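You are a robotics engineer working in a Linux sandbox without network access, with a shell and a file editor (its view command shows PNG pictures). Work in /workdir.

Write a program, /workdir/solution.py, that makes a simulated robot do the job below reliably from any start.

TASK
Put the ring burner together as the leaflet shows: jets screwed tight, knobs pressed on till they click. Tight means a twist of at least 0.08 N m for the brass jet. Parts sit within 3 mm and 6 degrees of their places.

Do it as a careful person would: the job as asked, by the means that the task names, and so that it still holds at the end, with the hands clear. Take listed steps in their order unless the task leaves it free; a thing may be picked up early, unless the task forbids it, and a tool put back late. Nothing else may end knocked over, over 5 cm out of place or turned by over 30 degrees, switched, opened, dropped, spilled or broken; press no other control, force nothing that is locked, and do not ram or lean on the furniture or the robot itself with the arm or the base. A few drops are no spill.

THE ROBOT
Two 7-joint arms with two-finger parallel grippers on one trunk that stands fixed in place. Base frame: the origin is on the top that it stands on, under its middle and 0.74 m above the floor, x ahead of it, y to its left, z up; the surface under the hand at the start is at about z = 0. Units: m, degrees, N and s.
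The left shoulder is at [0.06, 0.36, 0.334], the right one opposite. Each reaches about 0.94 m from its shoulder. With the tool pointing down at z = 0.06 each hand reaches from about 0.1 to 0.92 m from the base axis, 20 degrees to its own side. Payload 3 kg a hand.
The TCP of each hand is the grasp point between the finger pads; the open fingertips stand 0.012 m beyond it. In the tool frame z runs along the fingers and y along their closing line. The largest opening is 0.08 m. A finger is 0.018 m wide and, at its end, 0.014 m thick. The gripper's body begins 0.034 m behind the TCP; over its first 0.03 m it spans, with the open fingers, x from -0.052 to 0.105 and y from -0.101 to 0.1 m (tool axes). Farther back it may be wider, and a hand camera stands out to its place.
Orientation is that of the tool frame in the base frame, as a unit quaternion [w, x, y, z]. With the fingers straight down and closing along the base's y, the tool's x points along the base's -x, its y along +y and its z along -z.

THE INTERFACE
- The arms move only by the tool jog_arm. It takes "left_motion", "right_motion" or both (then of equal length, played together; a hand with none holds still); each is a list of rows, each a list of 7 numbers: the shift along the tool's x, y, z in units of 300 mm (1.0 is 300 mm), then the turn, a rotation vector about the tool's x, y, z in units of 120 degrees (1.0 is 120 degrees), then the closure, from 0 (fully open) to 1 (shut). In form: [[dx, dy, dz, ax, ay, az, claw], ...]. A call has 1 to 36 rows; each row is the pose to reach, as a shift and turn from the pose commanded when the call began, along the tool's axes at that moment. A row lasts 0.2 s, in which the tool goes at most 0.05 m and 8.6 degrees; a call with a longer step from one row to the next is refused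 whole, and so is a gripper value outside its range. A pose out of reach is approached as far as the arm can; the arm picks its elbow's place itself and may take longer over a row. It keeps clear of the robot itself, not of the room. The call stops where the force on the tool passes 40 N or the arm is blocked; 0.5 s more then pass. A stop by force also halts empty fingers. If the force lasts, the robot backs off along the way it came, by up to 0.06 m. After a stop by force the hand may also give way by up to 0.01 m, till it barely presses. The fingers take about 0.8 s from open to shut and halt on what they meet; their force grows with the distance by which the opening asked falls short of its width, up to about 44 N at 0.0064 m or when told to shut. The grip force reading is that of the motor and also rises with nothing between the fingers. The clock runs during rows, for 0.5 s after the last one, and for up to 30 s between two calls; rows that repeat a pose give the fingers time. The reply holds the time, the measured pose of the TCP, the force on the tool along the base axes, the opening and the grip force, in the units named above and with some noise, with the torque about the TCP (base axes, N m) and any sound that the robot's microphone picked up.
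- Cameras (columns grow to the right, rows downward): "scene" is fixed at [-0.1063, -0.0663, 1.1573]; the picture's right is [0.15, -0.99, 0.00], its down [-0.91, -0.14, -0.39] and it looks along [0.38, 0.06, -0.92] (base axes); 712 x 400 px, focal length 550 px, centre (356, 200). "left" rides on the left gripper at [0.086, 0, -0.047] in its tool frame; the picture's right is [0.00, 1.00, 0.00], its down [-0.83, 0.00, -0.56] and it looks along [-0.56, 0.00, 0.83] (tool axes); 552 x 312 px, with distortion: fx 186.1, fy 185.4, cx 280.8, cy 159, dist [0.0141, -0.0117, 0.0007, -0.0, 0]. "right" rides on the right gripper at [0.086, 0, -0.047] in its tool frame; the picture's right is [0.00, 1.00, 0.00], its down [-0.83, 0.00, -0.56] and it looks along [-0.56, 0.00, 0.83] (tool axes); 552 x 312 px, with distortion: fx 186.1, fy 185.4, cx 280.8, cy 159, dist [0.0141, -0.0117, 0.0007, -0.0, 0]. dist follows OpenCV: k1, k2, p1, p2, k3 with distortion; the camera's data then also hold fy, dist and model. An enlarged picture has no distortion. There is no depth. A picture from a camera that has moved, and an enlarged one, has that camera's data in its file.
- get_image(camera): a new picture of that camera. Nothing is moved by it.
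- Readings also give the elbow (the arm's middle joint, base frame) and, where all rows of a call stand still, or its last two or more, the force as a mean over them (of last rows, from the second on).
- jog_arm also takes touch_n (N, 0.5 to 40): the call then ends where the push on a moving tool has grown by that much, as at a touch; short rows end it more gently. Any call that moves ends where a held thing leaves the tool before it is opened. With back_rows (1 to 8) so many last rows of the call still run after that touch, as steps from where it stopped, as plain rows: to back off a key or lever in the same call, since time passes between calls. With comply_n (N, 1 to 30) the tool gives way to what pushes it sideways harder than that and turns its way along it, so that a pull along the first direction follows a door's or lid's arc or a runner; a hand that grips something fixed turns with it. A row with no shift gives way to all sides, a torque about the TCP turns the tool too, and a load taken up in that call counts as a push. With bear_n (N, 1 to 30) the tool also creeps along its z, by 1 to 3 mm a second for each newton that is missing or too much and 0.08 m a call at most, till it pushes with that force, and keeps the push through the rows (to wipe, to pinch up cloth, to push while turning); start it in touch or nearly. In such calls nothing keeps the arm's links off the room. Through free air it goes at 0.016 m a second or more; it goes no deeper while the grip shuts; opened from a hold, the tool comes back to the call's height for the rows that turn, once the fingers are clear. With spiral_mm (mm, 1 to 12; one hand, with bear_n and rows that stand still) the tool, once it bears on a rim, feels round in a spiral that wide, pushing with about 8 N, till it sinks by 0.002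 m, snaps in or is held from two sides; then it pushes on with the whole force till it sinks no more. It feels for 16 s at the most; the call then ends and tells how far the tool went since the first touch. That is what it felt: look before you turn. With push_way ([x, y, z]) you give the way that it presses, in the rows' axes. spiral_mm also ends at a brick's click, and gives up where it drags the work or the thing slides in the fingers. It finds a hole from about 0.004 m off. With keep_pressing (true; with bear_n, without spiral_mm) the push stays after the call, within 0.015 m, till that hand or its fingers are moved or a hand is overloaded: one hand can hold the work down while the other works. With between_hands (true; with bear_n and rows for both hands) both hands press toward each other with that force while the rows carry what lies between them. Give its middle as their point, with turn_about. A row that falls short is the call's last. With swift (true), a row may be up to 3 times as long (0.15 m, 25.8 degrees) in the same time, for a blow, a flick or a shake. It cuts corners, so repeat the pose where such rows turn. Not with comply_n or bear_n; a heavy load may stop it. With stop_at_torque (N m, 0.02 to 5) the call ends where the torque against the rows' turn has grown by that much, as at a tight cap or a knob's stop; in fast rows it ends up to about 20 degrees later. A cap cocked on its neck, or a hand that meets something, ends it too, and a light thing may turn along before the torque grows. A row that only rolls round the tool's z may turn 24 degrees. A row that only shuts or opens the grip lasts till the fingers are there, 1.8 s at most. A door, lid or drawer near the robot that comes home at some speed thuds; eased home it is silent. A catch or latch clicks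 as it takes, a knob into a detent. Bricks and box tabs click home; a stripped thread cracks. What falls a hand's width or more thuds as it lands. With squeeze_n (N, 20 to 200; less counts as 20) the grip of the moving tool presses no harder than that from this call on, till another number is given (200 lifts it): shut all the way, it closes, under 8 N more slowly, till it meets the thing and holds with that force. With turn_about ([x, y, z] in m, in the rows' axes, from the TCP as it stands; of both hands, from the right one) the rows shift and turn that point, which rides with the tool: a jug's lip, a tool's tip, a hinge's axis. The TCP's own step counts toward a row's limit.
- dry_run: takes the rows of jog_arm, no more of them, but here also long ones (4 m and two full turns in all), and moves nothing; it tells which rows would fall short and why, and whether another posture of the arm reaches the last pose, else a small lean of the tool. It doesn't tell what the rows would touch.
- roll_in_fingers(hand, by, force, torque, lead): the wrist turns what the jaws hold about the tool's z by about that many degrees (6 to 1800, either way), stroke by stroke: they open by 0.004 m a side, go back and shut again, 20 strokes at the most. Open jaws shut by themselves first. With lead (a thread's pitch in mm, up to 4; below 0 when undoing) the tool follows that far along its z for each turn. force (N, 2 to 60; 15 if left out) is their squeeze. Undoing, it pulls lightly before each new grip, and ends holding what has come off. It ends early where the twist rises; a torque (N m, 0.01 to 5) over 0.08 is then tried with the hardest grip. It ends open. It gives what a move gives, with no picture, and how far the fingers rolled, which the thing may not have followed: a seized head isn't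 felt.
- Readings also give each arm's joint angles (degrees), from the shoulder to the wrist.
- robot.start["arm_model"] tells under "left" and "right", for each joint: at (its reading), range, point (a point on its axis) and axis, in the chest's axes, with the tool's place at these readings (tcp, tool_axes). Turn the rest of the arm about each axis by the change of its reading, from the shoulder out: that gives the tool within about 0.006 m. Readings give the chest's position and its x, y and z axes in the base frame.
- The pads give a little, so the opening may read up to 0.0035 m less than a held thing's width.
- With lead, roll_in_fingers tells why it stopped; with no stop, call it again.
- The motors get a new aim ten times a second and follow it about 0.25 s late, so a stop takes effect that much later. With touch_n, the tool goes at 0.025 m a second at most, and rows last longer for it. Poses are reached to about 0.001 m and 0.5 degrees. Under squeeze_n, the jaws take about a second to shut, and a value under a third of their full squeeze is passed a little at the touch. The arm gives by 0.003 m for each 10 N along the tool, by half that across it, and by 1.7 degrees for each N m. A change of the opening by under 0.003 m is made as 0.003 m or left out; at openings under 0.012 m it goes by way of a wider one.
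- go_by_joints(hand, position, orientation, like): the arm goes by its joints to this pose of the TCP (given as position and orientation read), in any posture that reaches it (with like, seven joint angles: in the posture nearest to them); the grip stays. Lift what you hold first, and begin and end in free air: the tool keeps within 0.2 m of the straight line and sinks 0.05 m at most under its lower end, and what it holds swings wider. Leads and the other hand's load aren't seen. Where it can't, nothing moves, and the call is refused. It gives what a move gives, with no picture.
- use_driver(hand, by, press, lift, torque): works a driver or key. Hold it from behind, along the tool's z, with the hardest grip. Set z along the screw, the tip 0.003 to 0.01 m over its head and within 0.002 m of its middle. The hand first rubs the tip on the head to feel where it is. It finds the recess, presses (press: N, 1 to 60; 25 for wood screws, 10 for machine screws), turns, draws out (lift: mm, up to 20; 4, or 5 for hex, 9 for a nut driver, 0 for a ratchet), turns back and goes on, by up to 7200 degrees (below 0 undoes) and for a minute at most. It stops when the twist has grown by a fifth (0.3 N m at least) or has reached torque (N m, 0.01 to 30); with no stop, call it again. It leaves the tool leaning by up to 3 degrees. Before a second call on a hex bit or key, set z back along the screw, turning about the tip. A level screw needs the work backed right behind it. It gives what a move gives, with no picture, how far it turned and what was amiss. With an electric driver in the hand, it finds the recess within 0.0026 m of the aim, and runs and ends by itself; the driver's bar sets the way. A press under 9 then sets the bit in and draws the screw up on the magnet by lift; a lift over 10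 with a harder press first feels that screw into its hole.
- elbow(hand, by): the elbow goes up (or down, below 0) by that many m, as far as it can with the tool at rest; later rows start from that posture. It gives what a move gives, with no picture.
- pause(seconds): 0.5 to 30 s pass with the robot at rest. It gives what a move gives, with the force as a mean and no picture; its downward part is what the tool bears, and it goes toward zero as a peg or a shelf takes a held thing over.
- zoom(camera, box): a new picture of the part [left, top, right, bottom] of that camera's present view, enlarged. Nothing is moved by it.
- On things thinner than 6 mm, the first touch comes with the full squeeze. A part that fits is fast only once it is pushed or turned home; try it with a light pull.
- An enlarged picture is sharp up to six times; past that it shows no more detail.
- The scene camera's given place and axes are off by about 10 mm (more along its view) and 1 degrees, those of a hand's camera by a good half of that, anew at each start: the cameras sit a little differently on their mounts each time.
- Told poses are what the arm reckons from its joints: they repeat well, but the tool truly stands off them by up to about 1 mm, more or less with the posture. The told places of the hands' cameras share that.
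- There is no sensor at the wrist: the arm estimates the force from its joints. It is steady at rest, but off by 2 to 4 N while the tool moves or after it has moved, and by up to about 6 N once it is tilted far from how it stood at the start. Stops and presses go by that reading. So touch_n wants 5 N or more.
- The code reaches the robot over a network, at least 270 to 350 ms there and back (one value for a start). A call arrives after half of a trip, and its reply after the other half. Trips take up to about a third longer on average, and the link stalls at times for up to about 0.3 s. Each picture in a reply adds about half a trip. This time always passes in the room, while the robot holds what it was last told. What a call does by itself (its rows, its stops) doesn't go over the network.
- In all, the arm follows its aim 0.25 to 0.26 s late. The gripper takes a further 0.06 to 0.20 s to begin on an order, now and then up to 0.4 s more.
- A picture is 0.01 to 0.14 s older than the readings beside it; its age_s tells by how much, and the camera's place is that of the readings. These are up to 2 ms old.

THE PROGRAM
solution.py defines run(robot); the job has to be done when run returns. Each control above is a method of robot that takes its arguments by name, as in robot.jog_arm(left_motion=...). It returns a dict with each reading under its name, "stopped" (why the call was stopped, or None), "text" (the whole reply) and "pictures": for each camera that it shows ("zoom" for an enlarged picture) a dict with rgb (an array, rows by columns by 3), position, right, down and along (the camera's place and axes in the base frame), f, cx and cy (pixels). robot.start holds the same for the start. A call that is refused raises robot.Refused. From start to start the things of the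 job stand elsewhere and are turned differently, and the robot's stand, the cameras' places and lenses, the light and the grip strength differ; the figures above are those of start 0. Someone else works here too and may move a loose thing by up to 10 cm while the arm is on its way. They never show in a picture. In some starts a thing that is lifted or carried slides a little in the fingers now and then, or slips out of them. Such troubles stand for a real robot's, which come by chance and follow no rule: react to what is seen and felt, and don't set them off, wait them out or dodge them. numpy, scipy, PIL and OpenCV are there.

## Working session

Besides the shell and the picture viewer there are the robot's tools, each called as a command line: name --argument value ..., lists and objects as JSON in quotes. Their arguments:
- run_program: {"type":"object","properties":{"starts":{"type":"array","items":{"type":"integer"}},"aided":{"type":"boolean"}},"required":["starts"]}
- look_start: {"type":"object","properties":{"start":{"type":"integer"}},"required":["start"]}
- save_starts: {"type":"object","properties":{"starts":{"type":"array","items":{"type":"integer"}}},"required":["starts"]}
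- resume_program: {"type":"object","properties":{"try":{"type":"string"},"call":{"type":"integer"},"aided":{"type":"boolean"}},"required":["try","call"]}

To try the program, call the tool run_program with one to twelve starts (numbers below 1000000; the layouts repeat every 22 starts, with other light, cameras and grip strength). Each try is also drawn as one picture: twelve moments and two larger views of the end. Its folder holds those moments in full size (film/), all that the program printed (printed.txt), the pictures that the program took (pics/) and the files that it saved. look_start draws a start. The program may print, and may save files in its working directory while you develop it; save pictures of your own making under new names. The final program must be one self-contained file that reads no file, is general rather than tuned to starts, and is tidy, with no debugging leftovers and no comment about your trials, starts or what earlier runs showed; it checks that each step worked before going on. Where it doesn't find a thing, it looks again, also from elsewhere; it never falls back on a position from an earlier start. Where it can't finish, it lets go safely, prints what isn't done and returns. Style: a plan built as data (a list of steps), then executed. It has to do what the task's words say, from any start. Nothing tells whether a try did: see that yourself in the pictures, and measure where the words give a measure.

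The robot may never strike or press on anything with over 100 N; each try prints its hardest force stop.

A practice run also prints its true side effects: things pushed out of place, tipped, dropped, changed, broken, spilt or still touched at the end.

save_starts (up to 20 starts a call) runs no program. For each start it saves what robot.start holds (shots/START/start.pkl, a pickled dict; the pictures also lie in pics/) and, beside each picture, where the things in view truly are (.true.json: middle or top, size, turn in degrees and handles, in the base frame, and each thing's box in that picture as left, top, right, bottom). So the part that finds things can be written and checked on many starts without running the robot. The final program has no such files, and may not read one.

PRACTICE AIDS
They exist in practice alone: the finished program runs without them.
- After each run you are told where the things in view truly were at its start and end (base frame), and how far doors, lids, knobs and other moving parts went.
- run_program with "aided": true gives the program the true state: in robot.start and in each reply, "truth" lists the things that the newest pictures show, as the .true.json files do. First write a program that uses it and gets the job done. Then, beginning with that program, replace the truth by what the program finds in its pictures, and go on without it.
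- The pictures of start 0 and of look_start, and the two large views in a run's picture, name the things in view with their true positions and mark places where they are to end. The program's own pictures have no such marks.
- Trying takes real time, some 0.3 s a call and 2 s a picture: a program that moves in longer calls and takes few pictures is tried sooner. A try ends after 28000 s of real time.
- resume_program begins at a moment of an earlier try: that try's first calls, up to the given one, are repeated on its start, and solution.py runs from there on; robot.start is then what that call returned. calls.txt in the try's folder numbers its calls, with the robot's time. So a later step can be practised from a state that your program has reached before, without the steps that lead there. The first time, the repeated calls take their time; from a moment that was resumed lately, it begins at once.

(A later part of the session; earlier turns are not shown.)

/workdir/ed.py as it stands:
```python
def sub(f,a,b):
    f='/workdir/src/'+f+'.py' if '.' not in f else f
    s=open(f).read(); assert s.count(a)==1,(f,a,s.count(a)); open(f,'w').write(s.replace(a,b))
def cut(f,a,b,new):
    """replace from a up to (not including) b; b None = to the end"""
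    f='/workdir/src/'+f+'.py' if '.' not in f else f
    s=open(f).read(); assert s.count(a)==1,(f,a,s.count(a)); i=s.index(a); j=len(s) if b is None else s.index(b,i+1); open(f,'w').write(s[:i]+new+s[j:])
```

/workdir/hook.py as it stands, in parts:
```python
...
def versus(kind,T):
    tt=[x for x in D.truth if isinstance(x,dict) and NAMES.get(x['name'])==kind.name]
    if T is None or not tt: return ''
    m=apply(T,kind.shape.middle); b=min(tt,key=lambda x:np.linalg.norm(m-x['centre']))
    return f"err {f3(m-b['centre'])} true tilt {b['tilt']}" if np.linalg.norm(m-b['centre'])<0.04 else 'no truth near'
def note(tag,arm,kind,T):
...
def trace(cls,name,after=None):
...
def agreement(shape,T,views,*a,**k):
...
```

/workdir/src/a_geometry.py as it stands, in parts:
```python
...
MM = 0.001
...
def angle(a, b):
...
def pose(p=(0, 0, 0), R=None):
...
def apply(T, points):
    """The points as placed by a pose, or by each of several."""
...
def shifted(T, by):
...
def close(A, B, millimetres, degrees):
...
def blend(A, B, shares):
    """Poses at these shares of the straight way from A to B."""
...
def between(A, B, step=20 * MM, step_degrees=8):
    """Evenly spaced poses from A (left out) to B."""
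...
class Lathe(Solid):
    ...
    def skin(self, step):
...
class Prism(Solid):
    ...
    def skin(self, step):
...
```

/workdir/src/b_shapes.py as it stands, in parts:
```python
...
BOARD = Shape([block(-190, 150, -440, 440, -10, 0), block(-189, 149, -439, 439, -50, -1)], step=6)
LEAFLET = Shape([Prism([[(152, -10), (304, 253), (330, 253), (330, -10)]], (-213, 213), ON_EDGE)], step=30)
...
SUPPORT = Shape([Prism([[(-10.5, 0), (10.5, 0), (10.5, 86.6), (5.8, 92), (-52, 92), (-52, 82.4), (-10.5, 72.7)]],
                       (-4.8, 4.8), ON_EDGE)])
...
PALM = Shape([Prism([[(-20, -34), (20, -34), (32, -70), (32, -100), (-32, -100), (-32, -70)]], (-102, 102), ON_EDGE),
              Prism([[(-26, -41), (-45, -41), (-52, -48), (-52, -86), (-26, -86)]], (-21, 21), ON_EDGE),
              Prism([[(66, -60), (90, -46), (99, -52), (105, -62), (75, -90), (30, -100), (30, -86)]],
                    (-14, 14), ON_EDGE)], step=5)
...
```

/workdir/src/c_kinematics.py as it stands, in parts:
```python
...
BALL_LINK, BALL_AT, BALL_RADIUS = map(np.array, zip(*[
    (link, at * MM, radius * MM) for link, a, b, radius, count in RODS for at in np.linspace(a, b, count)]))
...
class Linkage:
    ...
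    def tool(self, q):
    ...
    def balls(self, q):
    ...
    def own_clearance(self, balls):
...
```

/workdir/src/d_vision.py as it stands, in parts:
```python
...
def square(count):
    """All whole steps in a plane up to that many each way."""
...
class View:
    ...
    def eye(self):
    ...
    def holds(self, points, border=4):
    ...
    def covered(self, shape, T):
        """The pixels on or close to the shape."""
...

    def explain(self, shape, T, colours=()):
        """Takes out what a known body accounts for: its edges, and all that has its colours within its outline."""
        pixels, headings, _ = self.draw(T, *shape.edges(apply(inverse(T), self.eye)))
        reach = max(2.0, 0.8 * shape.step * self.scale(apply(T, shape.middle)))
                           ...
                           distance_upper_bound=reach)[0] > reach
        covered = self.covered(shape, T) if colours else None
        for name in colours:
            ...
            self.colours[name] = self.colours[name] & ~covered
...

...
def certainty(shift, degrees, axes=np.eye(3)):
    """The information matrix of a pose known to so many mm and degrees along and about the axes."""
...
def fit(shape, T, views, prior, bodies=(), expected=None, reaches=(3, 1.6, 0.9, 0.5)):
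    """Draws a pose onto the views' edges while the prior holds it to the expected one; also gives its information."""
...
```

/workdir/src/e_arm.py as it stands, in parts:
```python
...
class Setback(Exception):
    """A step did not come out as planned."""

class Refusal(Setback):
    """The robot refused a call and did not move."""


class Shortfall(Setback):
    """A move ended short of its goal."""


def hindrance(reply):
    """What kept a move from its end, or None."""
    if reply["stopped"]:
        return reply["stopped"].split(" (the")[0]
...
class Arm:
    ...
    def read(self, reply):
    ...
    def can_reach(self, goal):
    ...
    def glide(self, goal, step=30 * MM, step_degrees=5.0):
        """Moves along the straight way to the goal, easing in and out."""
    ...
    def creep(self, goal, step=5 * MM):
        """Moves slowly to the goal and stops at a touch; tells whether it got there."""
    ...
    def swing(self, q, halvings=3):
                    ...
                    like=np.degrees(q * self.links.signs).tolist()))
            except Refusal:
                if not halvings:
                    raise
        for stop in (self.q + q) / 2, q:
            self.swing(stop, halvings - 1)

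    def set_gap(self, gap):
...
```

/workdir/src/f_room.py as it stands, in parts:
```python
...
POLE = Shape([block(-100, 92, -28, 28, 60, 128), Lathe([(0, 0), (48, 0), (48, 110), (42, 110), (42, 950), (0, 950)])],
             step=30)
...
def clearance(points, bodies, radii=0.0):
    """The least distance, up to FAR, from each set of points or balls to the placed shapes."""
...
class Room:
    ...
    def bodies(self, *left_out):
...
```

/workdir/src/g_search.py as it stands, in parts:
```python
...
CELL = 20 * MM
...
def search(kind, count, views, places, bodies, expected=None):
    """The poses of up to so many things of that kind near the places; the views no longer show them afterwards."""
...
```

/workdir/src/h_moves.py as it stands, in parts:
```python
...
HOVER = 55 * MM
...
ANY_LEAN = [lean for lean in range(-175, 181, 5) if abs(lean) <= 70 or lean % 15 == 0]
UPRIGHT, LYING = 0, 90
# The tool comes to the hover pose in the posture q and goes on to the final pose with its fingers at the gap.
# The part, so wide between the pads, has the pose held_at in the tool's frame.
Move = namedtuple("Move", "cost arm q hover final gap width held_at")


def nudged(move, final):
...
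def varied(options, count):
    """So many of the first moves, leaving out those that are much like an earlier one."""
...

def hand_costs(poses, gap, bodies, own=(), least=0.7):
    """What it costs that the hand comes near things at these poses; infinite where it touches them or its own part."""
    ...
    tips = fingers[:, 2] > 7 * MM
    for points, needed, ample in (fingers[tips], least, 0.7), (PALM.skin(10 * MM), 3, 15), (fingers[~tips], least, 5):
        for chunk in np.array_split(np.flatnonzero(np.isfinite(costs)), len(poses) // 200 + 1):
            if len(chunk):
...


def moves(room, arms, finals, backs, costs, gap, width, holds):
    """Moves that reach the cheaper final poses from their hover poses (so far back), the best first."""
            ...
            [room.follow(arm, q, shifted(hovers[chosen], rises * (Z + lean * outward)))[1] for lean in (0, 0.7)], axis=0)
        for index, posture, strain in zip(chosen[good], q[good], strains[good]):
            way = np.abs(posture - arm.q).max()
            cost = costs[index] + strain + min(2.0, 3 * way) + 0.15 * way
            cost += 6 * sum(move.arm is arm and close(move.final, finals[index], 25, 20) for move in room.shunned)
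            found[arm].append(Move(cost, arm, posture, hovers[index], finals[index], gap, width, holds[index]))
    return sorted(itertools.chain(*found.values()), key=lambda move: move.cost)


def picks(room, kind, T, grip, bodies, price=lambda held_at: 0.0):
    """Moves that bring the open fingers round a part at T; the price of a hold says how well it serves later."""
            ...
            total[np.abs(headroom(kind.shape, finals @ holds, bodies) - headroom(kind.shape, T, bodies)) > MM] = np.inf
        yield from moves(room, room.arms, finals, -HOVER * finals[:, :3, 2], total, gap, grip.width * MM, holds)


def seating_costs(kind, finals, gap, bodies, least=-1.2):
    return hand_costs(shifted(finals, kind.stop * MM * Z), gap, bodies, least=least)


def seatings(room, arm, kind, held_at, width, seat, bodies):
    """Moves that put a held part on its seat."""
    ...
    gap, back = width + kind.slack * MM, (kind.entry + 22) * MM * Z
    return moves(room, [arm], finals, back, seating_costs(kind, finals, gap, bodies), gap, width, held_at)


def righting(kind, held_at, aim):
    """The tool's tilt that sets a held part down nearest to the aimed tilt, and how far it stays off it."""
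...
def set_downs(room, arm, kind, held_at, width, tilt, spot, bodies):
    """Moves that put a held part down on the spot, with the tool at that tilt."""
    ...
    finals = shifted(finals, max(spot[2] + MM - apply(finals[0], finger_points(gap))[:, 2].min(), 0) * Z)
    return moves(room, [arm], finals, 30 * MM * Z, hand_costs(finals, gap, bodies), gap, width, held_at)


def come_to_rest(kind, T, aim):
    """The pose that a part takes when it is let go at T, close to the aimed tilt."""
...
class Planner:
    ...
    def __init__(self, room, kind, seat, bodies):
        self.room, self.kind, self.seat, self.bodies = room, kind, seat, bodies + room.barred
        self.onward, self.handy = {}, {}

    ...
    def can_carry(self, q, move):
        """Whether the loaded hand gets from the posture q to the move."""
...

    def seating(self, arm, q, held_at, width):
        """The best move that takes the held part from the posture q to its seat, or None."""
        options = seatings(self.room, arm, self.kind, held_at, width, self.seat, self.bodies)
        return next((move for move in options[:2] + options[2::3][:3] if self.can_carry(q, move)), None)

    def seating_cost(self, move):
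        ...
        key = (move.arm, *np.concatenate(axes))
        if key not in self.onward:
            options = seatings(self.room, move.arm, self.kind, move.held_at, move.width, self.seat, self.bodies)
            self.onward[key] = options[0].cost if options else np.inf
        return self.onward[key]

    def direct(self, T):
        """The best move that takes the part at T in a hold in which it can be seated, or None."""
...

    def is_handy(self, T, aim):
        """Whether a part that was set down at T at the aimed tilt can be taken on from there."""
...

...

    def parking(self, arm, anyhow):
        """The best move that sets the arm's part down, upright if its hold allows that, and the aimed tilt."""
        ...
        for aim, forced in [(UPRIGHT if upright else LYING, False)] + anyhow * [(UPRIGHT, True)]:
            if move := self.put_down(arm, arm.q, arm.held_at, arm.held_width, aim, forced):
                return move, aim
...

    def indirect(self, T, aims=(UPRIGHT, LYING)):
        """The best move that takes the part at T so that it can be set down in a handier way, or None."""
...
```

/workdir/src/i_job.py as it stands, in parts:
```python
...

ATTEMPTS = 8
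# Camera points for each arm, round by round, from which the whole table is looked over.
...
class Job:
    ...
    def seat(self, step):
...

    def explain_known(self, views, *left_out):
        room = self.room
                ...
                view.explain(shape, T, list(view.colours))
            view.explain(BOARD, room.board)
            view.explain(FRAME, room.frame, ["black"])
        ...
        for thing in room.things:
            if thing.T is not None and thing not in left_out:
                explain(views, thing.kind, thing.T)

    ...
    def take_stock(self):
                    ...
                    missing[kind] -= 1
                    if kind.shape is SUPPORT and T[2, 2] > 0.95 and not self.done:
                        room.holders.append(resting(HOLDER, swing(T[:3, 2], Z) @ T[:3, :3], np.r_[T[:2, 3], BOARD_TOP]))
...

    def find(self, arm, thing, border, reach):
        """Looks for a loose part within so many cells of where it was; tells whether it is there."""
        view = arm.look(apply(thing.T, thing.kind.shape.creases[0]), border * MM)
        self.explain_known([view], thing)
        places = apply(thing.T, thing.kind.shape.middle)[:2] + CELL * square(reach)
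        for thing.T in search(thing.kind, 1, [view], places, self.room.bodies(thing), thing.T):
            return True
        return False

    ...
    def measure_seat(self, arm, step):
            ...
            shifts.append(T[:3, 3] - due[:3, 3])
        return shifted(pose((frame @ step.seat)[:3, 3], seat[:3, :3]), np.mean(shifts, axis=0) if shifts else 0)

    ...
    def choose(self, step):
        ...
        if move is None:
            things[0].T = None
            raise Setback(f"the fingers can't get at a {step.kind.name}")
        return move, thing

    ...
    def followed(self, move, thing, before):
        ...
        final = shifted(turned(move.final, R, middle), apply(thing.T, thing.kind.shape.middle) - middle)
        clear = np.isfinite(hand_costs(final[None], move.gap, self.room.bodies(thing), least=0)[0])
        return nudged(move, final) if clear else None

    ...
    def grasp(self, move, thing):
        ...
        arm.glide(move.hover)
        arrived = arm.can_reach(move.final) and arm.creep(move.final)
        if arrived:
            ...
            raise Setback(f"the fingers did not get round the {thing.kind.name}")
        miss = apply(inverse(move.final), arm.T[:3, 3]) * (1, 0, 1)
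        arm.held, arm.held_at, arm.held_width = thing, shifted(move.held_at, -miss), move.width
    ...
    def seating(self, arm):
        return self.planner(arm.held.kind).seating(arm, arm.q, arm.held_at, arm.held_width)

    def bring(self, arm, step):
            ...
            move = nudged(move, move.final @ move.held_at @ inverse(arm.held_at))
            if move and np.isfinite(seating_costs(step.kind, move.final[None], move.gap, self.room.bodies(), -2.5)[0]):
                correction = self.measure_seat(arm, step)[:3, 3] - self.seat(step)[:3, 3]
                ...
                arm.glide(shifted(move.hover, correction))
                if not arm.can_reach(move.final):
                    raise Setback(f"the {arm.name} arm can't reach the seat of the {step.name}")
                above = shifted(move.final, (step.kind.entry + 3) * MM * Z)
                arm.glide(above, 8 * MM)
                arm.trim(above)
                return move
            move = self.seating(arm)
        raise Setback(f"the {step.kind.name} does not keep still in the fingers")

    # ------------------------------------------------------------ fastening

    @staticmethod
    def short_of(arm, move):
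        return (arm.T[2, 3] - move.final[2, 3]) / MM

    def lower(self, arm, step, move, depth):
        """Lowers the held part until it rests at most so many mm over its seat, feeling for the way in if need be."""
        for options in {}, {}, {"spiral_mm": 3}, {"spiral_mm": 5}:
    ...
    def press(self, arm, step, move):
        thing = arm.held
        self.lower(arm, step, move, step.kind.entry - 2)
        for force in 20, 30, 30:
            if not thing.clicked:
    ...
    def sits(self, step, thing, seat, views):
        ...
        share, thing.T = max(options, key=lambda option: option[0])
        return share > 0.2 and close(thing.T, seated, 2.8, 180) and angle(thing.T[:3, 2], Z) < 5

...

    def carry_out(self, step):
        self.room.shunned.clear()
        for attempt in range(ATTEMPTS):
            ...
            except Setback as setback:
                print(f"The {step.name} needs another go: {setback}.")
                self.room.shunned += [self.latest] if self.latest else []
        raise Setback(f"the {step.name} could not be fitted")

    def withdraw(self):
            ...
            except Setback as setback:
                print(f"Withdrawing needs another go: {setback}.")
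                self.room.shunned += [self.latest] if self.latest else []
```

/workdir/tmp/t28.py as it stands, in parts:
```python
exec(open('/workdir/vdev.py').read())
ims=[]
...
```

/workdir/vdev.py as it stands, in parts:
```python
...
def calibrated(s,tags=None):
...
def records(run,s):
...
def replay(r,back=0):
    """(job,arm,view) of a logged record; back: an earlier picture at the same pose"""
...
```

```bash
cd /workdir && grep -h "REFUSED" runs/018*/log.txt | sed 's/  */ /g' | cut -c1-260 | awk '{k=$5$6$7$8$9$10$11$12$13$14$15$16} {print}' | head -40; grep -h "another go" runs/018*/printed.txt | sed 's/The \(middle\|left\|right\) //; s/support [0-9]/support/' | cut -c1-200 | sort | uniq -c | sort -rn
```

```text
 350 880.6 REFUSED go_by_joints it found no way there; nothing moved [67, 25, 12, 108, -8, 48, -65]
 352 883.0 REFUSED go_by_joints it found no way there; nothing moved [67, 25, 12, 108, -8, 48, -65]
 354 884.8 REFUSED go_by_joints it found no way there; nothing moved [67, 25, 12, 108, -8, 48, -65]
 356 886.4 REFUSED go_by_joints it found no way there; nothing moved [67, 25, 12, 108, -8, 48, -65]
 320 837.4 REFUSED go_by_joints it found no way there; nothing moved [67, 32, 10, 93, -10, 73, -26]
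 322 839.1 REFUSED go_by_joints it found no way there; nothing moved [67, 32, 10, 93, -10, 73, -26]
 324 840.9 REFUSED go_by_joints it found no way there; nothing moved [67, 32, 10, 93, -10, 73, -26]
 326 842.5 REFUSED go_by_joints it found no way there; nothing moved [67, 32, 10, 93, -10, 73, -26]
 327 842.5 REFUSED go_by_joints it found no way there; nothing moved [67, 32, 10, 92, -10, 74, -56]
 329 850.1 REFUSED go_by_joints it found no way there; nothing moved [67, 32, 10, 92, -10, 74, -56]
 331 852.5 REFUSED go_by_joints it found no way there; nothing moved [67, 32, 10, 92, -10, 74, -56]
 333 854.0 REFUSED go_by_joints it found no way there; nothing moved [67, 32, 10, 92, -10, 74, -56]
 569 1294.8 REFUSED go_by_joints it found no way there; nothing moved [-59, -4, 91, 128, -39, 84, -56]
 571 1298.2 REFUSED go_by_joints it found no way there; nothing moved [-59, -4, 91, 128, -39, 84, -56]
 573 1300.5 REFUSED go_by_joints it found no way there; nothing moved [-59, -4, 91, 128, -39, 84, -56]
 146 367.4 REFUSED go_by_joints it found no way there; nothing moved [-40, 14, 70, 133, 49, 50, -71]
 426 1046.8 REFUSED go_by_joints it found no way there; nothing moved [51, 35, 30, 96, -21, 54, -46]
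 428 1049.1 REFUSED go_by_joints it found no way there; nothing moved [51, 35, 30, 96, -21, 54, -46]
 430 1051.1 REFUSED go_by_joints it found no way there; nothing moved [51, 35, 30, 96, -21, 54, -46]
 432 1053.5 REFUSED go_by_joints it found no way there; nothing moved [51, 35, 30, 96, -21, 54, -46]
 433 1053.5 REFUSED go_by_joints it found no way there; nothing moved [51, 35, 30, 96, -21, 54, -76]
 435 1056.5 REFUSED go_by_joints it found no way there; nothing moved [51, 35, 30, 96, -21, 54, -76]
 437 1058.2 REFUSED go_by_joints it found no way there; nothing moved [51, 35, 30, 96, -21, 54, -76]
 439 1060.4 REFUSED go_by_joints it found no way there; nothing moved [51, 35, 30, 96, -21, 54, -76]
 440 1060.4 REFUSED go_by_joints it found no way there; nothing moved [64, 32, 14, 96, -10, 53, -113]
 441 1060.4 REFUSED go_by_joints it found no way there; nothing moved [57, 34, 23, 96, -16, 54, -92]
 442 1060.4 REFUSED go_by_joints it found no way there; nothing moved [53, 34, 27, 96, -19, 54, -82]
 443 1060.4 REFUSED go_by_joints it found no way there; nothing moved [52, 35, 29, 96, -20, 55, -77]
 585 1305.4 REFUSED go_by_joints it found no way there; nothing moved [-8, -18, 25, 156, -150, -31, -53]
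 691 1560.5 REFUSED go_by_joints it found no way there; nothing moved [-58, -3, 91, 128, -39, 85, -56]
 693 1563.9 REFUSED go_by_joints it found no way there; nothing moved [-58, -3, 91, 128, -39, 85, -56]
 695 1566.2 REFUSED go_by_joints it found no way there; nothing moved [-58, -3, 91, 128, -39, 85, -56]
 269 670.7 REFUSED go_by_joints it found no way there; nothing moved [65, 30, 14, 100, -10, 51, -66]
 271 673.0 REFUSED go_by_joints it found no way there; nothing moved [65, 30, 14, 100, -10, 51, -66]
 273 675.5 REFUSED go_by_joints it found no way there; nothing moved [65, 30, 14, 100, -10, 51, -66]
 275 677.1 REFUSED go_by_joints it found no way there; nothing moved [65, 30, 14, 100, -10, 51, -66]
 276 677.1 REFUSED go_by_joints it found no way there; nothing moved [65, 30, 14, 100, -10, 51, -96]
 278 679.8 REFUSED go_by_joints it found no way there; nothing moved [65, 30, 14, 100, -10, 51, -96]
 279 679.8 REFUSED go_by_joints it found no way there; nothing moved [63, 29, 16, 101, -11, 51, -88]
 281 681.8 REFUSED go_by_joints it found no way there; nothing moved [63, 29, 16, 101, -11, 51, -88]
      9 knob needs another go: the knob can't be got into a grip that seats it.
      8 tube needs another go: the left arm did not arrive (out of reach).
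      8 jet needs another go: the fingers did not get round the jet.
      8 The pan support needs another go: no pan support was found.
      5 collar needs another go: go_by_joints was refused: it found no way there; nothing moved.
      3 tube needs another go: go_by_joints was refused: it found no way there; nothing moved.
      3 jet needs another go: the jet slipped out of the fingers.
      2 knob needs another go: the fingers did not get round the knob.
      2 The pan support needs another go: the fingers can't get at that pan support.
      2 The pan support needs another go: the fingers can't get at a pan support.
      1 knob needs another go: the right knob did not click.
      1 knob needs another go: the left knob did not click.
      1 collar needs another go: the collar slipped out of the fingers.
      1 The pan support needs another go: the pan support slipped out of the fingers.
      1 The pan support needs another go: the pan support is not seen the same way twice.
      1 The flame ring needs another go: the flame ring does not sit right.
      1 The flame cap needs another go: the flame cap slipped out of the fingers.
      1 The cup needs another go: the cup slipped out of the fingers.
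```

```bash
cd /workdir && grep -c "did not get round the jet" runs/018*/printed.txt; grep -h -B9 "! the fingers did not get round the jet" runs/018*/log.txt | grep -v "> spot\|> taking\|! the" | sed 's/  */ /g' | cut -c1-170 | head -90
```

```text
runs/018_start22/printed.txt:0
runs/018_start23/printed.txt:0
runs/018_start24/printed.txt:0
runs/018_start25/printed.txt:0
runs/018_start26/printed.txt:0
runs/018_start27/printed.txt:0
runs/018_start28/printed.txt:8
runs/018_start29/printed.txt:0
runs/018_start30/printed.txt:0
runs/018_start31/printed.txt:0
runs/018_start32/printed.txt:0
 163 477.5 . go_b r (367.8 -228.6 184.1) t20 F [1, 0, 1] g50.9 q73,-11,-42,151,152,-20,-151 off4 
 164 480.2 . jog_ r 9 (337.1 -241.1 82.2) t18 F [4, 1, 17] g50.9 
 165 480.2 = spot (373.1 -239.4 18.8) t88.4 no truth near
 165 480.2 > grasp
 166 482.4 . jog_ r 1 (336.7 -241.5 81.1) t17 F [4, 0, 25] g50.9 
 168 484.2 . jog_ r 12 {'touch_n': 10} (333.3 -242.6 80.1) t16 F [-3, 1, 6] g50.9 stopped in row 2 (right hand): the force on the tool changed by as much as was asked; th
 169 485.2 . jog_ r 1 (333.5 -242.4 80.5) t16 F [-3, 1, 6] g50.9 
 170 486.3 . jog_ r 1 (334.4 -242.2 82.7) t17 F [-7, 0, 20] g50.9 
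--
 178 505.7 = plan left cost 29.5 final (355.4 -233.5 25.1) tilt -19 gap 51 q [-68, 41, 0, 98, 26, 46, -114]
 179 505.7 = spot (374.8 -239.8 19.0) t88.5 no truth near
 179 505.7 > grasp
 180 511.2 . jog_ l 1 (338.2 -243.6 82.6) t17 F [-8, 3, 18] g50.6 
 182 513.1 . jog_ l 13 {'touch_n': 10} (338.7 -244.5 80.7) t15 F [-1, 0, -2] g50.6 stopped in row 3 (left hand): the force on the tool changed by as much as was asked; th
 183 514.1 . jog_ l 1 (338.3 -244.4 80.8) t16 F [-1, 0, -2] g50.6 
 184 515.4 . jog_ l 2 (337.9 -244.3 83.6) t17 F [-4, 1, 10] g50.6 
--
 184 515.4 = plan left cost 35.5 final (355.4 -233.5 25.0) tilt -18 gap 51 q [-68, 41, 0, 98, 26, 46, -114]
 185 515.4 = spot (374.6 -240.1 19.1) t88.3 no truth near
 185 515.4 > grasp
 186 519.5 . jog_ l 1 (337.9 -243.5 82.5) t17 F [-8, 1, 18] g50.6 
 188 521.4 . jog_ l 13 {'touch_n': 10} (338.7 -244.6 80.5) t15 F [0, 0, -1] g50.6 stopped in row 3 (left hand): the force on the tool changed by as much as was asked; the
 189 522.5 . jog_ l 1 (337.9 -245.0 80.7) t16 F [-1, 0, 0] g50.6 
 190 523.7 . jog_ l 2 (337.4 -244.6 83.7) t17 F [-4, -1, 9] g50.6 
--
 195 538.9 . go_b r (339.1 -242.1 184.1) t18 F [2, -1, 1] g50.9 q81,-20,-44,158,136,-24,-132 off3 
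 196 541.6 . jog_ r 9 (336.0 -242.7 80.5) t17 F [-3, 0, 12] g50.9 
 197 541.6 = spot (372.9 -239.3 18.8) t88.4 no truth near
 197 541.6 > grasp
 198 543.9 . jog_ r 1 (336.7 -242.0 81.0) t17 F [-8, -1, 23] g50.9 
 200 545.6 . jog_ r 12 {'touch_n': 10} (335.5 -242.5 78.8) t15 F [-3, 0, 4] g50.9 stopped in row 3 (right hand): the force on the tool changed by as much as was asked; th
 201 546.7 . jog_ r 1 (336.8 -242.6 79.7) t16 F [-2, 0, 3] g50.9 
 202 548.0 . jog_ r 2 (336.2 -241.9 81.8) t17 F [-6, -1, 14] g50.9 
--
 202 548.0 = plan right cost 42.9 final (353.6 -232.8 26.3) tilt -18 gap 51 q [75, 7, -39, 158, 145, 2, -135]
 203 548.0 = spot (373.3 -239.2 18.9) t88.4 no truth near
 203 548.0 > grasp
 204 551.3 . jog_ r 1 (337.2 -241.0 82.9) t17 F [-8, -2, 22] g50.9 
 206 553.0 . jog_ r 12 {'touch_n': 10} (336.6 -241.3 80.7) t16 F [-1, -2, 1] g50.9 stopped in row 2 (right hand): the force on the tool changed by as much as was asked; t
 207 554.0 . jog_ r 1 (337.6 -241.7 81.4) t16 F [0, -2, 1] g50.9 
 208 555.1 . jog_ r 1 (336.1 -241.7 82.8) t17 F [-4, -1, 13] g50.9 
--
 215 575.1 = plan left cost 41.5 final (355.6 -233.7 25.1) tilt -19 gap 51 q [-68, 41, 0, 98, 26, 46, -114]
 216 575.1 = spot (375.0 -240.1 19.0) t88.5 no truth near
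 216 575.1 > grasp
 217 580.4 . jog_ l 1 (338.2 -243.9 82.5) t17 F [-6, 2, 14] g50.6 
 219 582.3 . jog_ l 13 {'touch_n': 10} (339.4 -244.4 81.1) t16 F [0, 0, -1] g50.6 stopped in row 3 (left hand): the force on the tool changed by as much as was asked; the
 220 584.1 . jog_ l 1 (338.9 -244.5 81.3) t16 F [0, 0, -1] g50.6 
 221 585.2 . jog_ l 1 (337.4 -244.7 83.3) t17 F [-4, 0, 9] g50.6 
--
 221 585.2 = plan left cost 47.5 final (355.6 -233.7 25.0) tilt -18 gap 51 q [-68, 41, 0, 98, 26, 46, -114]
 222 585.2 = spot (374.7 -240.1 19.0) t88.4 no truth near
 222 585.2 > grasp
 223 589.6 . jog_ l 1 (338.1 -244.4 82.1) t17 F [-7, 1, 17] g50.6 
 225 591.5 . jog_ l 13 {'touch_n': 10} (338.9 -245.3 80.4) t15 F [1, 0, 0] g50.6 stopped in row 3 (left hand): the force on the tool changed by as much as was asked; the 
 226 592.6 . jog_ l 1 (338.4 -245.2 80.7) t16 F [0, 0, 0] g50.6 
 227 593.9 . jog_ l 2 (337.4 -244.5 83.1) t17 F [-4, -1, 9] g50.6 
--
 232 609.1 . go_b r (339.8 -241.9 184.0) t19 F [2, 0, 2] g50.9 q78,-19,-42,158,137,-23,-133 off4 
 233 611.8 . jog_ r 9 (336.1 -243.4 80.6) t17 F [-3, 0, 16] g50.9 
 234 611.8 = spot (373.5 -239.4 18.9) t88.5 no truth near
 234 611.8 > grasp
 235 614.1 . jog_ r 1 (337.0 -242.1 81.3) t17 F [-8, -2, 23] g50.9 
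 237 615.8 . jog_ r 12 {'touch_n': 10} (335.7 -242.3 80.2) t16 F [-2, 0, 4] g50.9 stopped in row 2 (right hand): the force on the tool changed by as much as was asked; th
 238 616.9 . jog_ r 1 (336.6 -241.9 80.8) t16 F [-1, -1, 2] g50.9 
 239 617.9 . jog_ r 1 (336.0 -241.1 81.7) t17 F [-5, 0, 15] g50.9 
```

```bash
cd /workdir && for s in 22 23 25 26 27 29 31 32; do echo "== $s"; W=400 ./lg 018 $s | awk '/> fit_part.*knob/{on=1} on' | grep "bear_n\|! \|= check" | sed "s/'push_way': [^]]*\]//; s/'bear_n': //; s/\. jog_ //; s/, }/}/; s/true tilt//" | awk '{$2=""; print}' | cut -c1-110; done
```

```text
== 22
927  l 13 {10} (235.9 -70.8 62.0) t0 F [-2, 4, 9] g32.2
928  l 11 {20} (235.9 -70.9 61.7) t0 F [-4, 7, 20] g32.2
929  l 11 {30} (235.6 -70.5 60.5) t1 F [-5, 7, 29] g32.2 heard: snap
930  l 11 {6} (235.6 -70.4 60.5) t1 F [-2, 0, 8] g32.2
936  = check (0.1 -1.3 0.6) (237.0 -70.3 46.6) t0.2
959  r 13 {10} (236.2 -0.4 64.0) t13 F [-1, 0, 9] g31.8
960  r 11 {20} (235.5 -0.4 62.6) t13 F [-3, -7, 22] g31.5 heard: snap
961  r 11 {6} (235.5 -0.4 62.6) t13 F [-2, -2, 8] g31.5
967  = check (1.2 0.6 -0.7) (238.0 -0.4 45.3) t1.1
== 23
1558  l 13 {10} (237.2 -169.8 70.8) t1 F [-2, 4, 10] g32.0
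1559  l 11 {10} (237.1 -169.8 70.8) t1 F [-3, 4, 10] g32.0
1560  l 6 {10, , 'spiral_mm': 3} (236.5 -169.6 62.0) t1 F [-1, -1, 2] g32.0 stopped in row 6 (left hand): it s
1561  l 11 {20} (236.2 -169.7 60.7) t0 F [-4, 6, 20] g31.8 heard: snap
1562  l 11 {6} (236.2 -169.7 60.7) t0 F [-1, -1, 5] g31.8
1568  = check (-0.9 0.4 1.3) (236.5 -168.7 47.3) t0.1
1588  ! the fingers did not get round the knob
1588  ! the fingers did not get round the knob
1603  ! the fingers did not get round the knob
1603  ! the fingers did not get round the knob
1654  l 13 {10} (237.6 -101.5 71.3) t0 F [-4, 2, 10] g32.5
1655  l 12 {10} (237.6 -101.5 71.2) t0 F [-4, 2, 10] g32.5
1656  l 6 {10, , 'spiral_mm': 3} (236.6 -101.1 61.6) t1 F [-1, -1, 2] g32.5 stopped in row 6 (left hand): it s
1657  l 11 {20} (236.2 -101.2 60.5) t1 F [-2, 5, 19] g32.5 heard: snap
1658  l 11 {6} (236.2 -101.2 60.5) t1 F [0, 0, 7] g32.5
1664  = check (1.7 -0.2 -0.7) (238.8 -101.3 45.3) t1.2
== 25
709  l 13 {10} (236.9 -169.9 71.8) t0 F [-4, 1, 10] g32.7
710  l 11 {10} (236.8 -169.9 71.7) t0 F [-4, 1, 10] g32.7
711  l 6 {10, , 'spiral_mm': 3} (236.0 -169.7 62.0) t0 F [-1, -2, 4] g32.7 stopped in row 6 (left hand): it sa
712  l 11 {20} (235.7 -169.7 60.8) t0 F [-3, 6, 20] g32.7 heard: snap
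713  l 11 {6} (235.8 -169.7 60.8) t0 F [-1, 0, 6] g32.7
719  = check (0.0 0.5 0.7) (237.3 -168.8 46.7) t0.1
765  l 13 {10} (237.0 -101.4 71.1) t0 F [-2, 0, 11] g32.4
766  l 12 {10} (237.0 -101.4 71.1) t0 F [-2, 0, 11] g32.4
767  l 6 {10, , 'spiral_mm': 3} (235.6 -100.7 60.6) t1 F [-2, -2, 3] g32.1 stopped in row 6 (left hand): it sa
768  l 11 {6} (235.6 -100.7 60.6) t1 F [-2, 0, 8] g32.1
774  = check (-1.9 1.2 3.2) (235.0 -100.1 49.2) t1.6
== 26
845  l 13 {10} (237.0 -270.0 66.5) t0 F [0, 6, 10] g31.9
846  l 11 {20} (236.8 -269.4 65.5) t1 F [-1, 10, 19] g31.5 heard: snap
847  l 11 {6} (236.8 -269.4 65.5) t1 F [0, 2, 6] g31.5
853  = check (-0.8 -0.2 0.3) (236.1 -269.7 46.3) t0.8
900  l 13 {10} (237.6 -202.1 61.9) t1 F [0, 5, 10] g30.8
901  l 11 {20} (237.6 -202.2 61.6) t1 F [-1, 12, 21] g30.8
902  l 11 {30} (237.2 -201.9 60.9) t0 F [-2, 14, 29] g31.2 heard: snap
903  l 11 {6} (237.2 -201.9 60.9) t1 F [1, 4, 6] g31.2
909  = check (-0.1 -1.2 -0.3) (236.8 -202.8 45.7) t1.2
== 27
691  l 13 {10} (235.8 -169.8 61.6) t1 F [-3, 1, 11] g31.6
692  l 11 {20} (235.4 -169.4 60.6) t1 F [-4, 6, 19] g31.6 heard: snap
693  l 11 {6} (235.4 -169.3 60.6) t1 F [-1, -1, 7] g31.2
699  = check (-1.4 -0.4 0.3) (235.7 -170.0 46.3) t0.6
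722  l 13 {10} (236.5 -101.3 70.5) t0 F [0, 2, 10] g32.8
723  l 11 {10} (236.4 -101.3 70.5) t0 F [0, 2, 9] g32.8
724  l 6 {10, , 'spiral_mm': 3} (235.8 -100.9 61.8) t0 F [0, 1, 3] g32.8 stopped in row 6 (left hand): it sank
725  l 11 {20} (235.9 -101.5 61.4) t0 F [-3, 5, 18] g32.8
726  l 11 {30} (235.6 -101.0 60.4) t0 F [-6, 11, 29] g32.8 heard: snap
727  l 11 {6} (235.6 -101.1 60.5) t0 F [-2, 2, 7] g32.8
733  = check (0.7 -2.0 -2.0) (237.5 -103.6 44.0) t1.4
== 29
658  l 13 {10} (238.7 -169.2 71.6) t12 F [-1, 2, 9] g31.8
659  l 11 {20} (238.7 -169.2 71.5) t13 F [-2, 6, 18] g31.8
660  l 11 {30} (238.7 -169.3 71.3) t13 F [-3, 10, 30] g32.0
661  l 11 {30} (238.7 -169.4 71.2) t13 F [-4, 11, 30] g32.0
663  l 11 {6} (238.2 -169.3 71.5) t13 F [-1, 2, 4] g31.5 stops so far: 1, the hardest at 41 N
666  ! the right knob did not click
676  l 8 {10} (236.8 -169.3 63.2) t0 F [-1, 5, 10] g32.3 stops so far: 1, the hardest at 41 N
677  l 11 {20} (236.8 -169.4 62.3) t0 F [-3, 9, 20] g32.1 stops so far: 1, the hardest at 41 N
678  l 11 {30} (236.7 -168.9 57.4) t0 F [-3, 16, 30] g31.5 heard: snap stops so far: 1, the hardest at 41 N
679  l 11 {6} (236.7 -168.9 57.4) t0 F [0, 5, 6] g31.5 stops so far: 1, the hardest at 41 N
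685  = check (-0.4 -0.3 0.9) (237.3 -169.6 46.9) t0.4
733  l 13 {10} (237.8 -101.3 61.7) t2 F [-2, 5, 11] g33.0 stops so far: 1, the hardest at 41 N
734  l 11 {20} (237.7 -100.9 60.7) t2 F [-5, 9, 19] g33.0 heard: snap stops so far: 1, the hardest at 41 N
735  l 11 {6} (237.8 -101.0 60.7) t2 F [-3, 4, 7] g33.0 stops so far: 1, the hardest at 41 N
741  = check (0.5 -0.3 0.1) (238.0 -101.5 46.1) t1.2
== 31
688  l 13 {10} (235.6 -70.3 61.5) t1 F [-5, 4, 10] g31.7
689  l 11 {20} (235.1 -70.1 60.4) t1 F [-6, 11, 21] g31.7 heard: snap
690  l 11 {6} (235.1 -70.1 60.5) t1 F [-4, 6, 7] g31.7
696  = check (-0.1 -0.3 0.9) (236.0 -68.6 46.9) t0.3
717  l 13 {10} (234.8 -1.9 62.9) t12 F [-6, 6, 9] g33.0
718  l 11 {20} (234.5 -1.5 61.7) t12 F [-6, 9, 22] g33.0 heard: snap
719  l 11 {6} (234.6 -1.5 61.7) t12 F [-6, 4, 6] g33.0
732  = check (1.6 0.1 -1.5) (237.8 -0.3 44.5) t3.3
== 32
709  l 13 {10} (237.0 -269.0 74.2) t0 F [2, 2, 8] g33.0
710  l 11 {10} (237.0 -269.1 74.1) t0 F [3, -2, 2] g33.0
711  l 6 {10, , 'spiral_mm': 3} (236.4 -269.2 65.9) t1 F [2, 3, 1] g33.0 stopped in row 6 (left hand): it sank
712  l 11 {20} (236.4 -269.4 65.4) t1 F [0, 11, 20] g33.0
713  l 11 {30} (237.2 -269.3 60.4) t1 F [0, 12, 29] g33.0 heard: snap
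714  l 11 {6} (237.3 -269.3 60.5) t1 F [2, 1, 7] g33.0
720  = check (0.2 0.0 0.2) (236.9 -268.5 46.2) t0.2
766  l 13 {10} (237.8 -202.2 70.5) t0 F [0, 1, 11] g31.4
767  l 11 {10} (237.7 -202.2 70.1) t0 F [1, 4, 12] g31.4
768  l 6 {10, , 'spiral_mm': 3} (236.2 -201.3 63.1) t1 F [0, -1, 2] g31.4 stopped in row 6 (left hand): it san
769  l 11 {20} (236.3 -201.2 60.8) t2 F [-1, 8, 20] g31.4
770  l 11 {30} (236.2 -201.3 60.7) t2 F [-3, 13, 30] g31.4
771  l 11 {30} (236.2 -201.5 60.6) t2 F [-3, 13, 29] g31.4
773  l 11 {6} (236.2 -201.8 60.9) t2 F [1, 1, 5] g31.4 stops so far: 1, the hardest at 41 N
776  ! the left knob did not click
786  l 7 {10} (236.5 -201.5 65.8) t1 F [3, -2, 10] g32.7 stops so far: 1, the hardest at 41 N
787  l 11 {20} (236.7 -202.1 65.7) t1 F [1, 1, 20] g32.7 stops so far: 1, the hardest at 41 N
788  l 11 {30} (236.9 -202.0 60.3) t1 F [0, 6, 31] g32.0 heard: snap stops so far: 1, the hardest at 41 N
789  l 11 {6} (237.0 -201.9 60.4) t1 F [3, -6, 6] g32.0 stops so far: 1, the hardest at 41 N
795  = check (0.9 0.1 -0.3) (237.7 -200.5 45.7) t0.7
```

```bash
cd /workdir && cat > tmp/p1.py <<'EOF'
import sys; sys.path.insert(0,'/workdir')
from ed import *
# --- margins and approach path
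sub('h_moves','''UPRIGHT, LYING = 0, 90
''','''UPRIGHT, LYING = 0, 90
# The room in mm that the fingers and the rest of the hand need. Less is asked of a move the further it has come.
Margins = namedtuple("Margins", "fingers palm")
PICK_PLANNED, PICK_SEEN = Margins(0.7, 3), Margins(0, 1.5)
SEAT_PLANNED, SEAT_HELD, SEAT_SEEN = Margins(-1.2, 4.5), Margins(-1.8, 2.5), Margins(-2.5, 1.5)
''')
sub('h_moves','own=(), least=0.7):','own=(), margins=PICK_PLANNED):')
sub('h_moves','''    for points, needed, ample in (fingers[tips], least, 0.7), (PALM.skin(10 * MM), 3, 15), (fingers[~tips], least, 5):
''','''    for points, needed, ample in [(fingers[tips], margins.fingers, 0.7), (PALM.skin(10 * MM), margins.palm, 15),
                                  (fingers[~tips], margins.fingers, 5)]:
''')
sub('h_moves','def moves(room, arms, finals, backs, costs, gap, width, holds):','def moves(room, arms, finals, backs, costs, gap, width, holds, bodies):')
sub('h_moves','''        for index, posture, strain in zip(chosen[good], q[good], strains[good]):
            way = np.abs(posture - arm.q).max()
            cost = costs[index] + strain + min(2.0, 3 * way) + 0.15 * way
            cost += 6 * sum(move.arm is arm and close(move.final, finals[index], 25, 20) for move in room.shunned)
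            found[arm].append(Move(cost, arm, posture, hovers[index], finals[index], gap, width, holds[index]))
''','''        for index, posture, strain in zip(chosen[good], q[good], strains[good]):
            blame = sum(weight for move, weight in room.shunned
                        if move.arm is arm and close(move.final, finals[index], 25, 20))
            palms = apply(np.array(blend(finals[index], hovers[index], (0.3, 0.65, 1))), PALM.skin(10 * MM))
            if blame < GIVEN_UP and clearance(palms, bodies).min() > 2.5 * MM:
                way = np.abs(posture - arm.q).max()
                cost = costs[index] + strain + min(2.0, 3 * way) + 0.15 * way + blame
                found[arm].append(Move(cost, arm, posture, hovers[index], finals[index], gap, width, holds[index]))
''')
sub('h_moves','''# The tool comes to the hover''','''# What a move costs more each time that it went wrong or that the arm fell short in it, and when it is given up.
WENT_WRONG, FELL_SHORT, GIVEN_UP = 6, 25, 45
# The tool comes to the hover''')
sub('h_moves','''        yield from moves(room, room.arms, finals, -HOVER * finals[:, :3, 2], total, gap, grip.width * MM, holds)''',
'''        yield from moves(room, room.arms, finals, -HOVER * finals[:, :3, 2], total, gap, grip.width * MM, holds,
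                         bodies + [(kind.shape, T)])''')
sub('h_moves','''def seating_costs(kind, finals, gap, bodies, least=-1.2):
    return hand_costs(shifted(finals, kind.stop * MM * Z), gap, bodies, least=least)''','''def seating_costs(kind, finals, gap, bodies, margins):
    return hand_costs(shifted(finals, kind.stop * MM * Z), gap, bodies, margins=margins)''')
sub('h_moves','def seatings(room, arm, kind, held_at, width, seat, bodies):','def seatings(room, arm, kind, held_at, width, seat, bodies, margins=SEAT_PLANNED):')
sub('h_moves','seating_costs(kind, finals, gap, bodies), gap, width, held_at)','seating_costs(kind, finals, gap, bodies, margins), gap, width, held_at, bodies)')
sub('h_moves','hand_costs(finals, gap, bodies), gap, width, held_at)','hand_costs(finals, gap, bodies), gap, width, held_at, bodies)')
sub('h_moves','def seating(self, arm, q, held_at, width):','def seating(self, arm, q, held_at, width, margins=SEAT_PLANNED):')
sub('h_moves','''        options = seatings(self.room, arm, self.kind, held_at, width, self.seat, self.bodies)
        return next(''','''        options = seatings(self.room, arm, self.kind, held_at, width, self.seat, self.bodies, margins)
        return next(''')
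sub('i_job','self.room.bodies(thing), least=0)[0])','self.room.bodies(thing), margins=PICK_SEEN)[0])')
sub('i_job','seating(arm, arm.q, arm.held_at, arm.held_width)','seating(arm, arm.q, arm.held_at, arm.held_width, SEAT_HELD)')
sub('i_job','self.room.bodies(), -2.5)[0]):','self.room.bodies(), SEAT_SEEN)[0]):')
# --- choice of the set-down place
cut('h_moves','    def is_handy(self, T, aim):','    def parking(self','''    def onward_cost(self, move, aim):
        """What it costs to take the part on from where the move sets it down at the aimed tilt."""
        T = come_to_rest(self.kind, move.final @ move.held_at, aim)
        key = tuple(T[:3, 2:].round(2).ravel())
        if key not in self.onward_costs:
            onward = self.direct(T) if aim == UPRIGHT else self.indirect(T, [UPRIGHT])
            self.onward_costs[key] = onward.cost if onward else np.inf
        return self.onward_costs[key]

    def put_down(self, arm, q, held_at, width, aim, anyhow=False, content=np.inf):
        """The best move from the posture q that sets the part down at the aimed tilt in a handy place, or anyhow.

        The search ends at the first place from which taking the part on costs less than content."""
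        tilt, miss = righting(self.kind, held_at, aim)
        if miss >= self.kind.steady and not anyhow:
            return None
        options = [move._replace(cost=move.cost + 0.2 * rank + 2 * choice) for rank, spot in enumerate(self.spots)
                   for choice, move in enumerate(varied(
                       set_downs(self.room, arm, self.kind, held_at, width, tilt, spot, self.bodies), 2))]
        priced = ((0 if anyhow else self.onward_cost(move, aim), move) for move in sorted(options, key=lambda move: move.cost))
        found = []
        for onward, move in itertools.islice((pair for pair in priced if np.isfinite(pair[0])), 6):
            if self.can_carry(q, move):
                found.append(move._replace(cost=move.cost + onward))
                if onward < content:
                    break
        return min(found, key=lambda move: move.cost, default=None)

''')
sub('h_moves','self.onward, self.handy = {}, {}','self.seating_costs, self.onward_costs = {}, {}')
sub('h_moves','''        if key not in self.onward:
            options = seatings(self.room, move.arm, self.kind, move.held_at, move.width, self.seat, self.bodies)
            self.onward[key] = options[0].cost if options else np.inf
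        return self.onward[key]''','''        if key not in self.seating_costs:
            options = seatings(self.room, move.arm, self.kind, move.held_at, move.width, self.seat, self.bodies)
            self.seating_costs[key] = options[0].cost if options else np.inf
        return self.seating_costs[key]''')
sub('h_moves','arm.held_width, aim, forced):','arm.held_width, aim, forced, 16 if upright else 28):')
# --- shunning
sub('i_job','''                print(f"The {step.name} needs another go: {setback}.")
                self.room.shunned += [self.latest] if self.latest else []
''','''                print(f"The {step.name} needs another go: {setback}.")
                self.blame(setback)
''')
sub('i_job','''                print(f"Withdrawing needs another go: {setback}.")
                self.room.shunned += [self.latest] if self.latest else []
''','''                print(f"Withdrawing needs another go: {setback}.")
                self.blame(setback)
''')
sub('i_job','''    def carry_out(self, step):
''','''    def blame(self, setback):
        """Makes the latest move less welcome."""
        if self.latest:
            self.room.shunned.append((self.latest, FELL_SHORT if isinstance(setback, Shortfall) else WENT_WRONG))
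        self.latest = None

    def carry_out(self, step):
''')
sub('i_job','''            things[0].T = None
            raise Setback(f"the fingers can't get at a {step.kind.name}")''','''            things[0].T = None
            self.room.shunned.clear()
            raise Setback(f"the fingers can't get at a {step.kind.name}")''')
sub('i_job','ATTEMPTS = 8','ATTEMPTS = 12')
sub('e_arm','''class Refusal(Setback):
    """The robot refused a call and did not move."""


class Shortfall(Setback):
    """A move ended short of its goal."""
''','''class Shortfall(Setback):
    """A move ended short of its goal."""


class Refusal(Shortfall):
    """The robot refused a call and did not move."""
''')
sub('i_job','''                    raise Setback(f"the {arm.name} arm can't reach the seat''','''                    raise Shortfall(f"the {arm.name} arm can't reach the seat''')
cut('i_job','''        arrived = arm.can_reach(move.final) and arm.creep(move.final)''','''        miss = apply(''','''        if not arm.can_reach(move.final):
            raise Shortfall(f"the {arm.name} arm can't reach the {thing.kind.name}")
        arrived = arm.creep(move.final)
        if arrived:
            arm.set_gap(0)
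        excess = np.clip(move.gap - move.width - 7 * MM, 2.5 * MM, 8 * MM)
        if not arrived or not move.width - 5 * MM < arm.gap < move.width + excess:
            arm.set_gap(move.gap)
            arm.glide(move.hover, 10 * MM)
            raise Setback(f"the fingers did not get round the {thing.kind.name}")
''')
# --- refused joint moves
sub('e_arm','''            except Refusal:
                if not halvings:
                    raise
''','''            except Refusal:
                if not halvings:
                    return self.glide(goal)
''')
# --- knob
sub('i_job','self.lower(arm, step, move, step.kind.entry - 2)\n        for force in 20, 30, 30:','self.lower(arm, step, move, 7.5)\n        for force in 20, 30:')
# --- check
sub('i_job','np.mean(shifts, axis=0) if shifts else 0)','np.mean(shifts, axis=0) / 2 if shifts else 0)')
sub('i_job','''        return share > 0.2 and close(thing.T, seated, 2.8, 180) and angle(thing.T[:3, 2], Z) < 5''',
'''        miss = (thing.T[:3, 3] - seat[:3, 3]) / MM
        return share > 0.28 and np.hypot(*miss[:2]) < 4.5 and miss[2] < 2.8 and angle(thing.T[:3, 2], Z) < 5''')
# --- spotting
cut('i_job','    def explain_known(self, views, *left_out):','            view.explain(BOARD','''    def explain_known(self, views, *sought):
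        """Takes all that is known out of the views, but for the sought things."""
        room = self.room
        for view in views:
            spared = np.any([view.covered(thing.kind.shape, thing.T) for thing in sought], axis=0)
            for shape, T in room.fixtures[1:] + [(LEAFLET, room.board)]:
                view.explain(shape, T, list(view.colours), spared)
            for shape, T in view.hand:
                view.explain(shape, T, list(view.colours))
''')
sub('i_job','thing.T is not None and thing not in left_out:\n                explain','thing.T is not None and thing not in sought:\n                explain')
sub('d_vision','def explain(self, shape, T, colours=()):','def explain(self, shape, T, colours=(), spared=np.False_):')
sub('d_vision','covered = self.covered(shape, T) if colours else None','covered = self.covered(shape, T) & ~spared if colours else None')
sub('i_job','''        self.explain_known([view], thing)
        places = apply(thing.T, thing.kind.shape.middle)[:2] + CELL * square(reach)
        for thing.T in search(thing.kind, 1, [view], places, self.room.bodies(thing), thing.T):
''','''        shape, bodies = thing.kind.shape, self.room.bodies(thing)
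        if self.racked(thing):
            T = fit(shape, thing.T, [view], certainty((1, 1, 0.5), (0.4, 0.4, 1)), bodies)[0]
            if agreement(shape, T, [view], bodies, thing.kind.colour)[0] > 0.3:
                thing.T = T
                return True
        self.explain_known([view], thing)
        places = apply(thing.T, shape.middle)[:2] + CELL * square(reach)
        for thing.T in search(thing.kind, 1, [view], places, bodies, thing.T):
''')
sub('i_job','''    def find(self, arm, thing, border, reach):''','''    @staticmethod
    def racked(thing):
        """Whether the part stands in a holder or a socket."""
        return thing.kind.shape is SUPPORT and thing.T[2, 2] > 0.95

    def find(self, arm, thing, border, reach):''')
sub('i_job','if kind.shape is SUPPORT and T[2, 2] > 0.95 and not self.done:','if self.racked(room.things[-1]) and not self.done:')
EOF
cp -r src tmp/src_018 && python tmp/p1.py && python dev.py && cat > tmp/t29.py <<'EOF'
exec(open('/workdir/vdev.py').read())
for s in (22,23,26,27,28,29,30,31,32):
    R=records('018',s); out=[]
    first=[T for k,T,f in R[0]['things'] if k=='pan support']
    for r in R:
        if r['tag']=='spot' and r['kind']=='pan support' and r['pose'] is not None:
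            job,arm,v=replay(r); room=job.room
            th=[t for t in room.things if t.T is not None and np.allclose(t.T,r['pose'])][0]
            E=min(first,key=lambda T:abs(T[1,3]-r['pose'][1,3])); b=room.bodies(th)
            T=fit(SUPPORT,E,[v],certainty((1,1,0.5),(0.4,0.4,1)),b)[0]; a1=agreement(SUPPORT,T,[v],b,'black')
            out.append(f"{a1[0]:.2f} x{T[0,3]*1000:.1f}")
    print(s,' | '.join(out),flush=True)
r,arms,V,tr,Fs=calibrated(9,['none']); L=arms['left'].links
q=np.radians([8,-83,88,164,-136,-28,49])*L.signs; T=L.tool(q); print(T[:3,3])
for z in (195,150,130,115,99):
    qq=L.trace(q,between(T,pose((0.206,0.170,z*MM),T[:3,:3])))[-1]; b=L.balls(qq); m=BALL_LINK>=1
    print(z,np.degrees(qq*L.signs).round(),'own',round(L.own_clearance(b)*1000,1),'pole',(clearance(b[m][None],[(POLE,np.eye(4))],BALL_RADIUS[m])*1000).round(1))
EOF
python tmp/t29.py
```

```text
2121 lines
22 0.68 x290.9 | 0.67 x290.8 | 0.65 x290.6 | 0.89 x288.9 | 0.44 x289.7 | 0.41 x288.5 | 0.71 x288.7
23 0.74 x293.0 | 0.66 x290.8 | 0.72 x289.7 | 0.72 x291.7
26 0.68 x290.1 | 0.80 x293.1 | 0.69 x291.6 | 0.72 x291.3 | 0.63 x291.1
27 0.68 x290.3 | 0.56 x292.9 | 0.61 x291.7 | 0.68 x291.5
28 0.71 x290.7 | 0.69 x290.1 | 0.69 x290.1 | 0.69 x290.1 | 0.56 x290.1 | 0.56 x290.5 | 0.63 x289.0 | 0.77 x288.7 | 0.50 x290.5 | 0.89 x289.0 | 0.82 x288.9 | 0.82 x288.7 | 0.82 x288.7 | 0.82 x288.7
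29 0.65 x290.6 | 0.75 x292.1 | 0.70 x292.6 | 0.69 x291.4
30 0.62 x291.4 | 0.66 x291.0 | 0.70 x290.9 | 0.55 x291.5
31 0.79 x290.3 | 0.72 x290.0 | 0.72 x291.3 | 0.35 x289.5
32 0.78 x291.3 | 0.64 x290.3 | 0.66 x289.3 | 0.77 x289.4
[0.2175 0.1461 0.1953]
195 [  14.  -84.   88.  168. -136.  -30.   51.] own 3.3 pole [29.]
150 [  12.  -84.  100.  166. -129.  -28.   54.] own 5.4 pole [25.3]
130 [  11.  -84.  104.  165. -126.  -27.   56.] own 6.7 pole [23.6]
115 [  10.  -85.  108.  164. -124.  -26.   57.] own 9.9 pole [22.5]
99 [  10.  -85.  111.  163. -121.  -26.   59.] own 15.1 pole [21.3]
```

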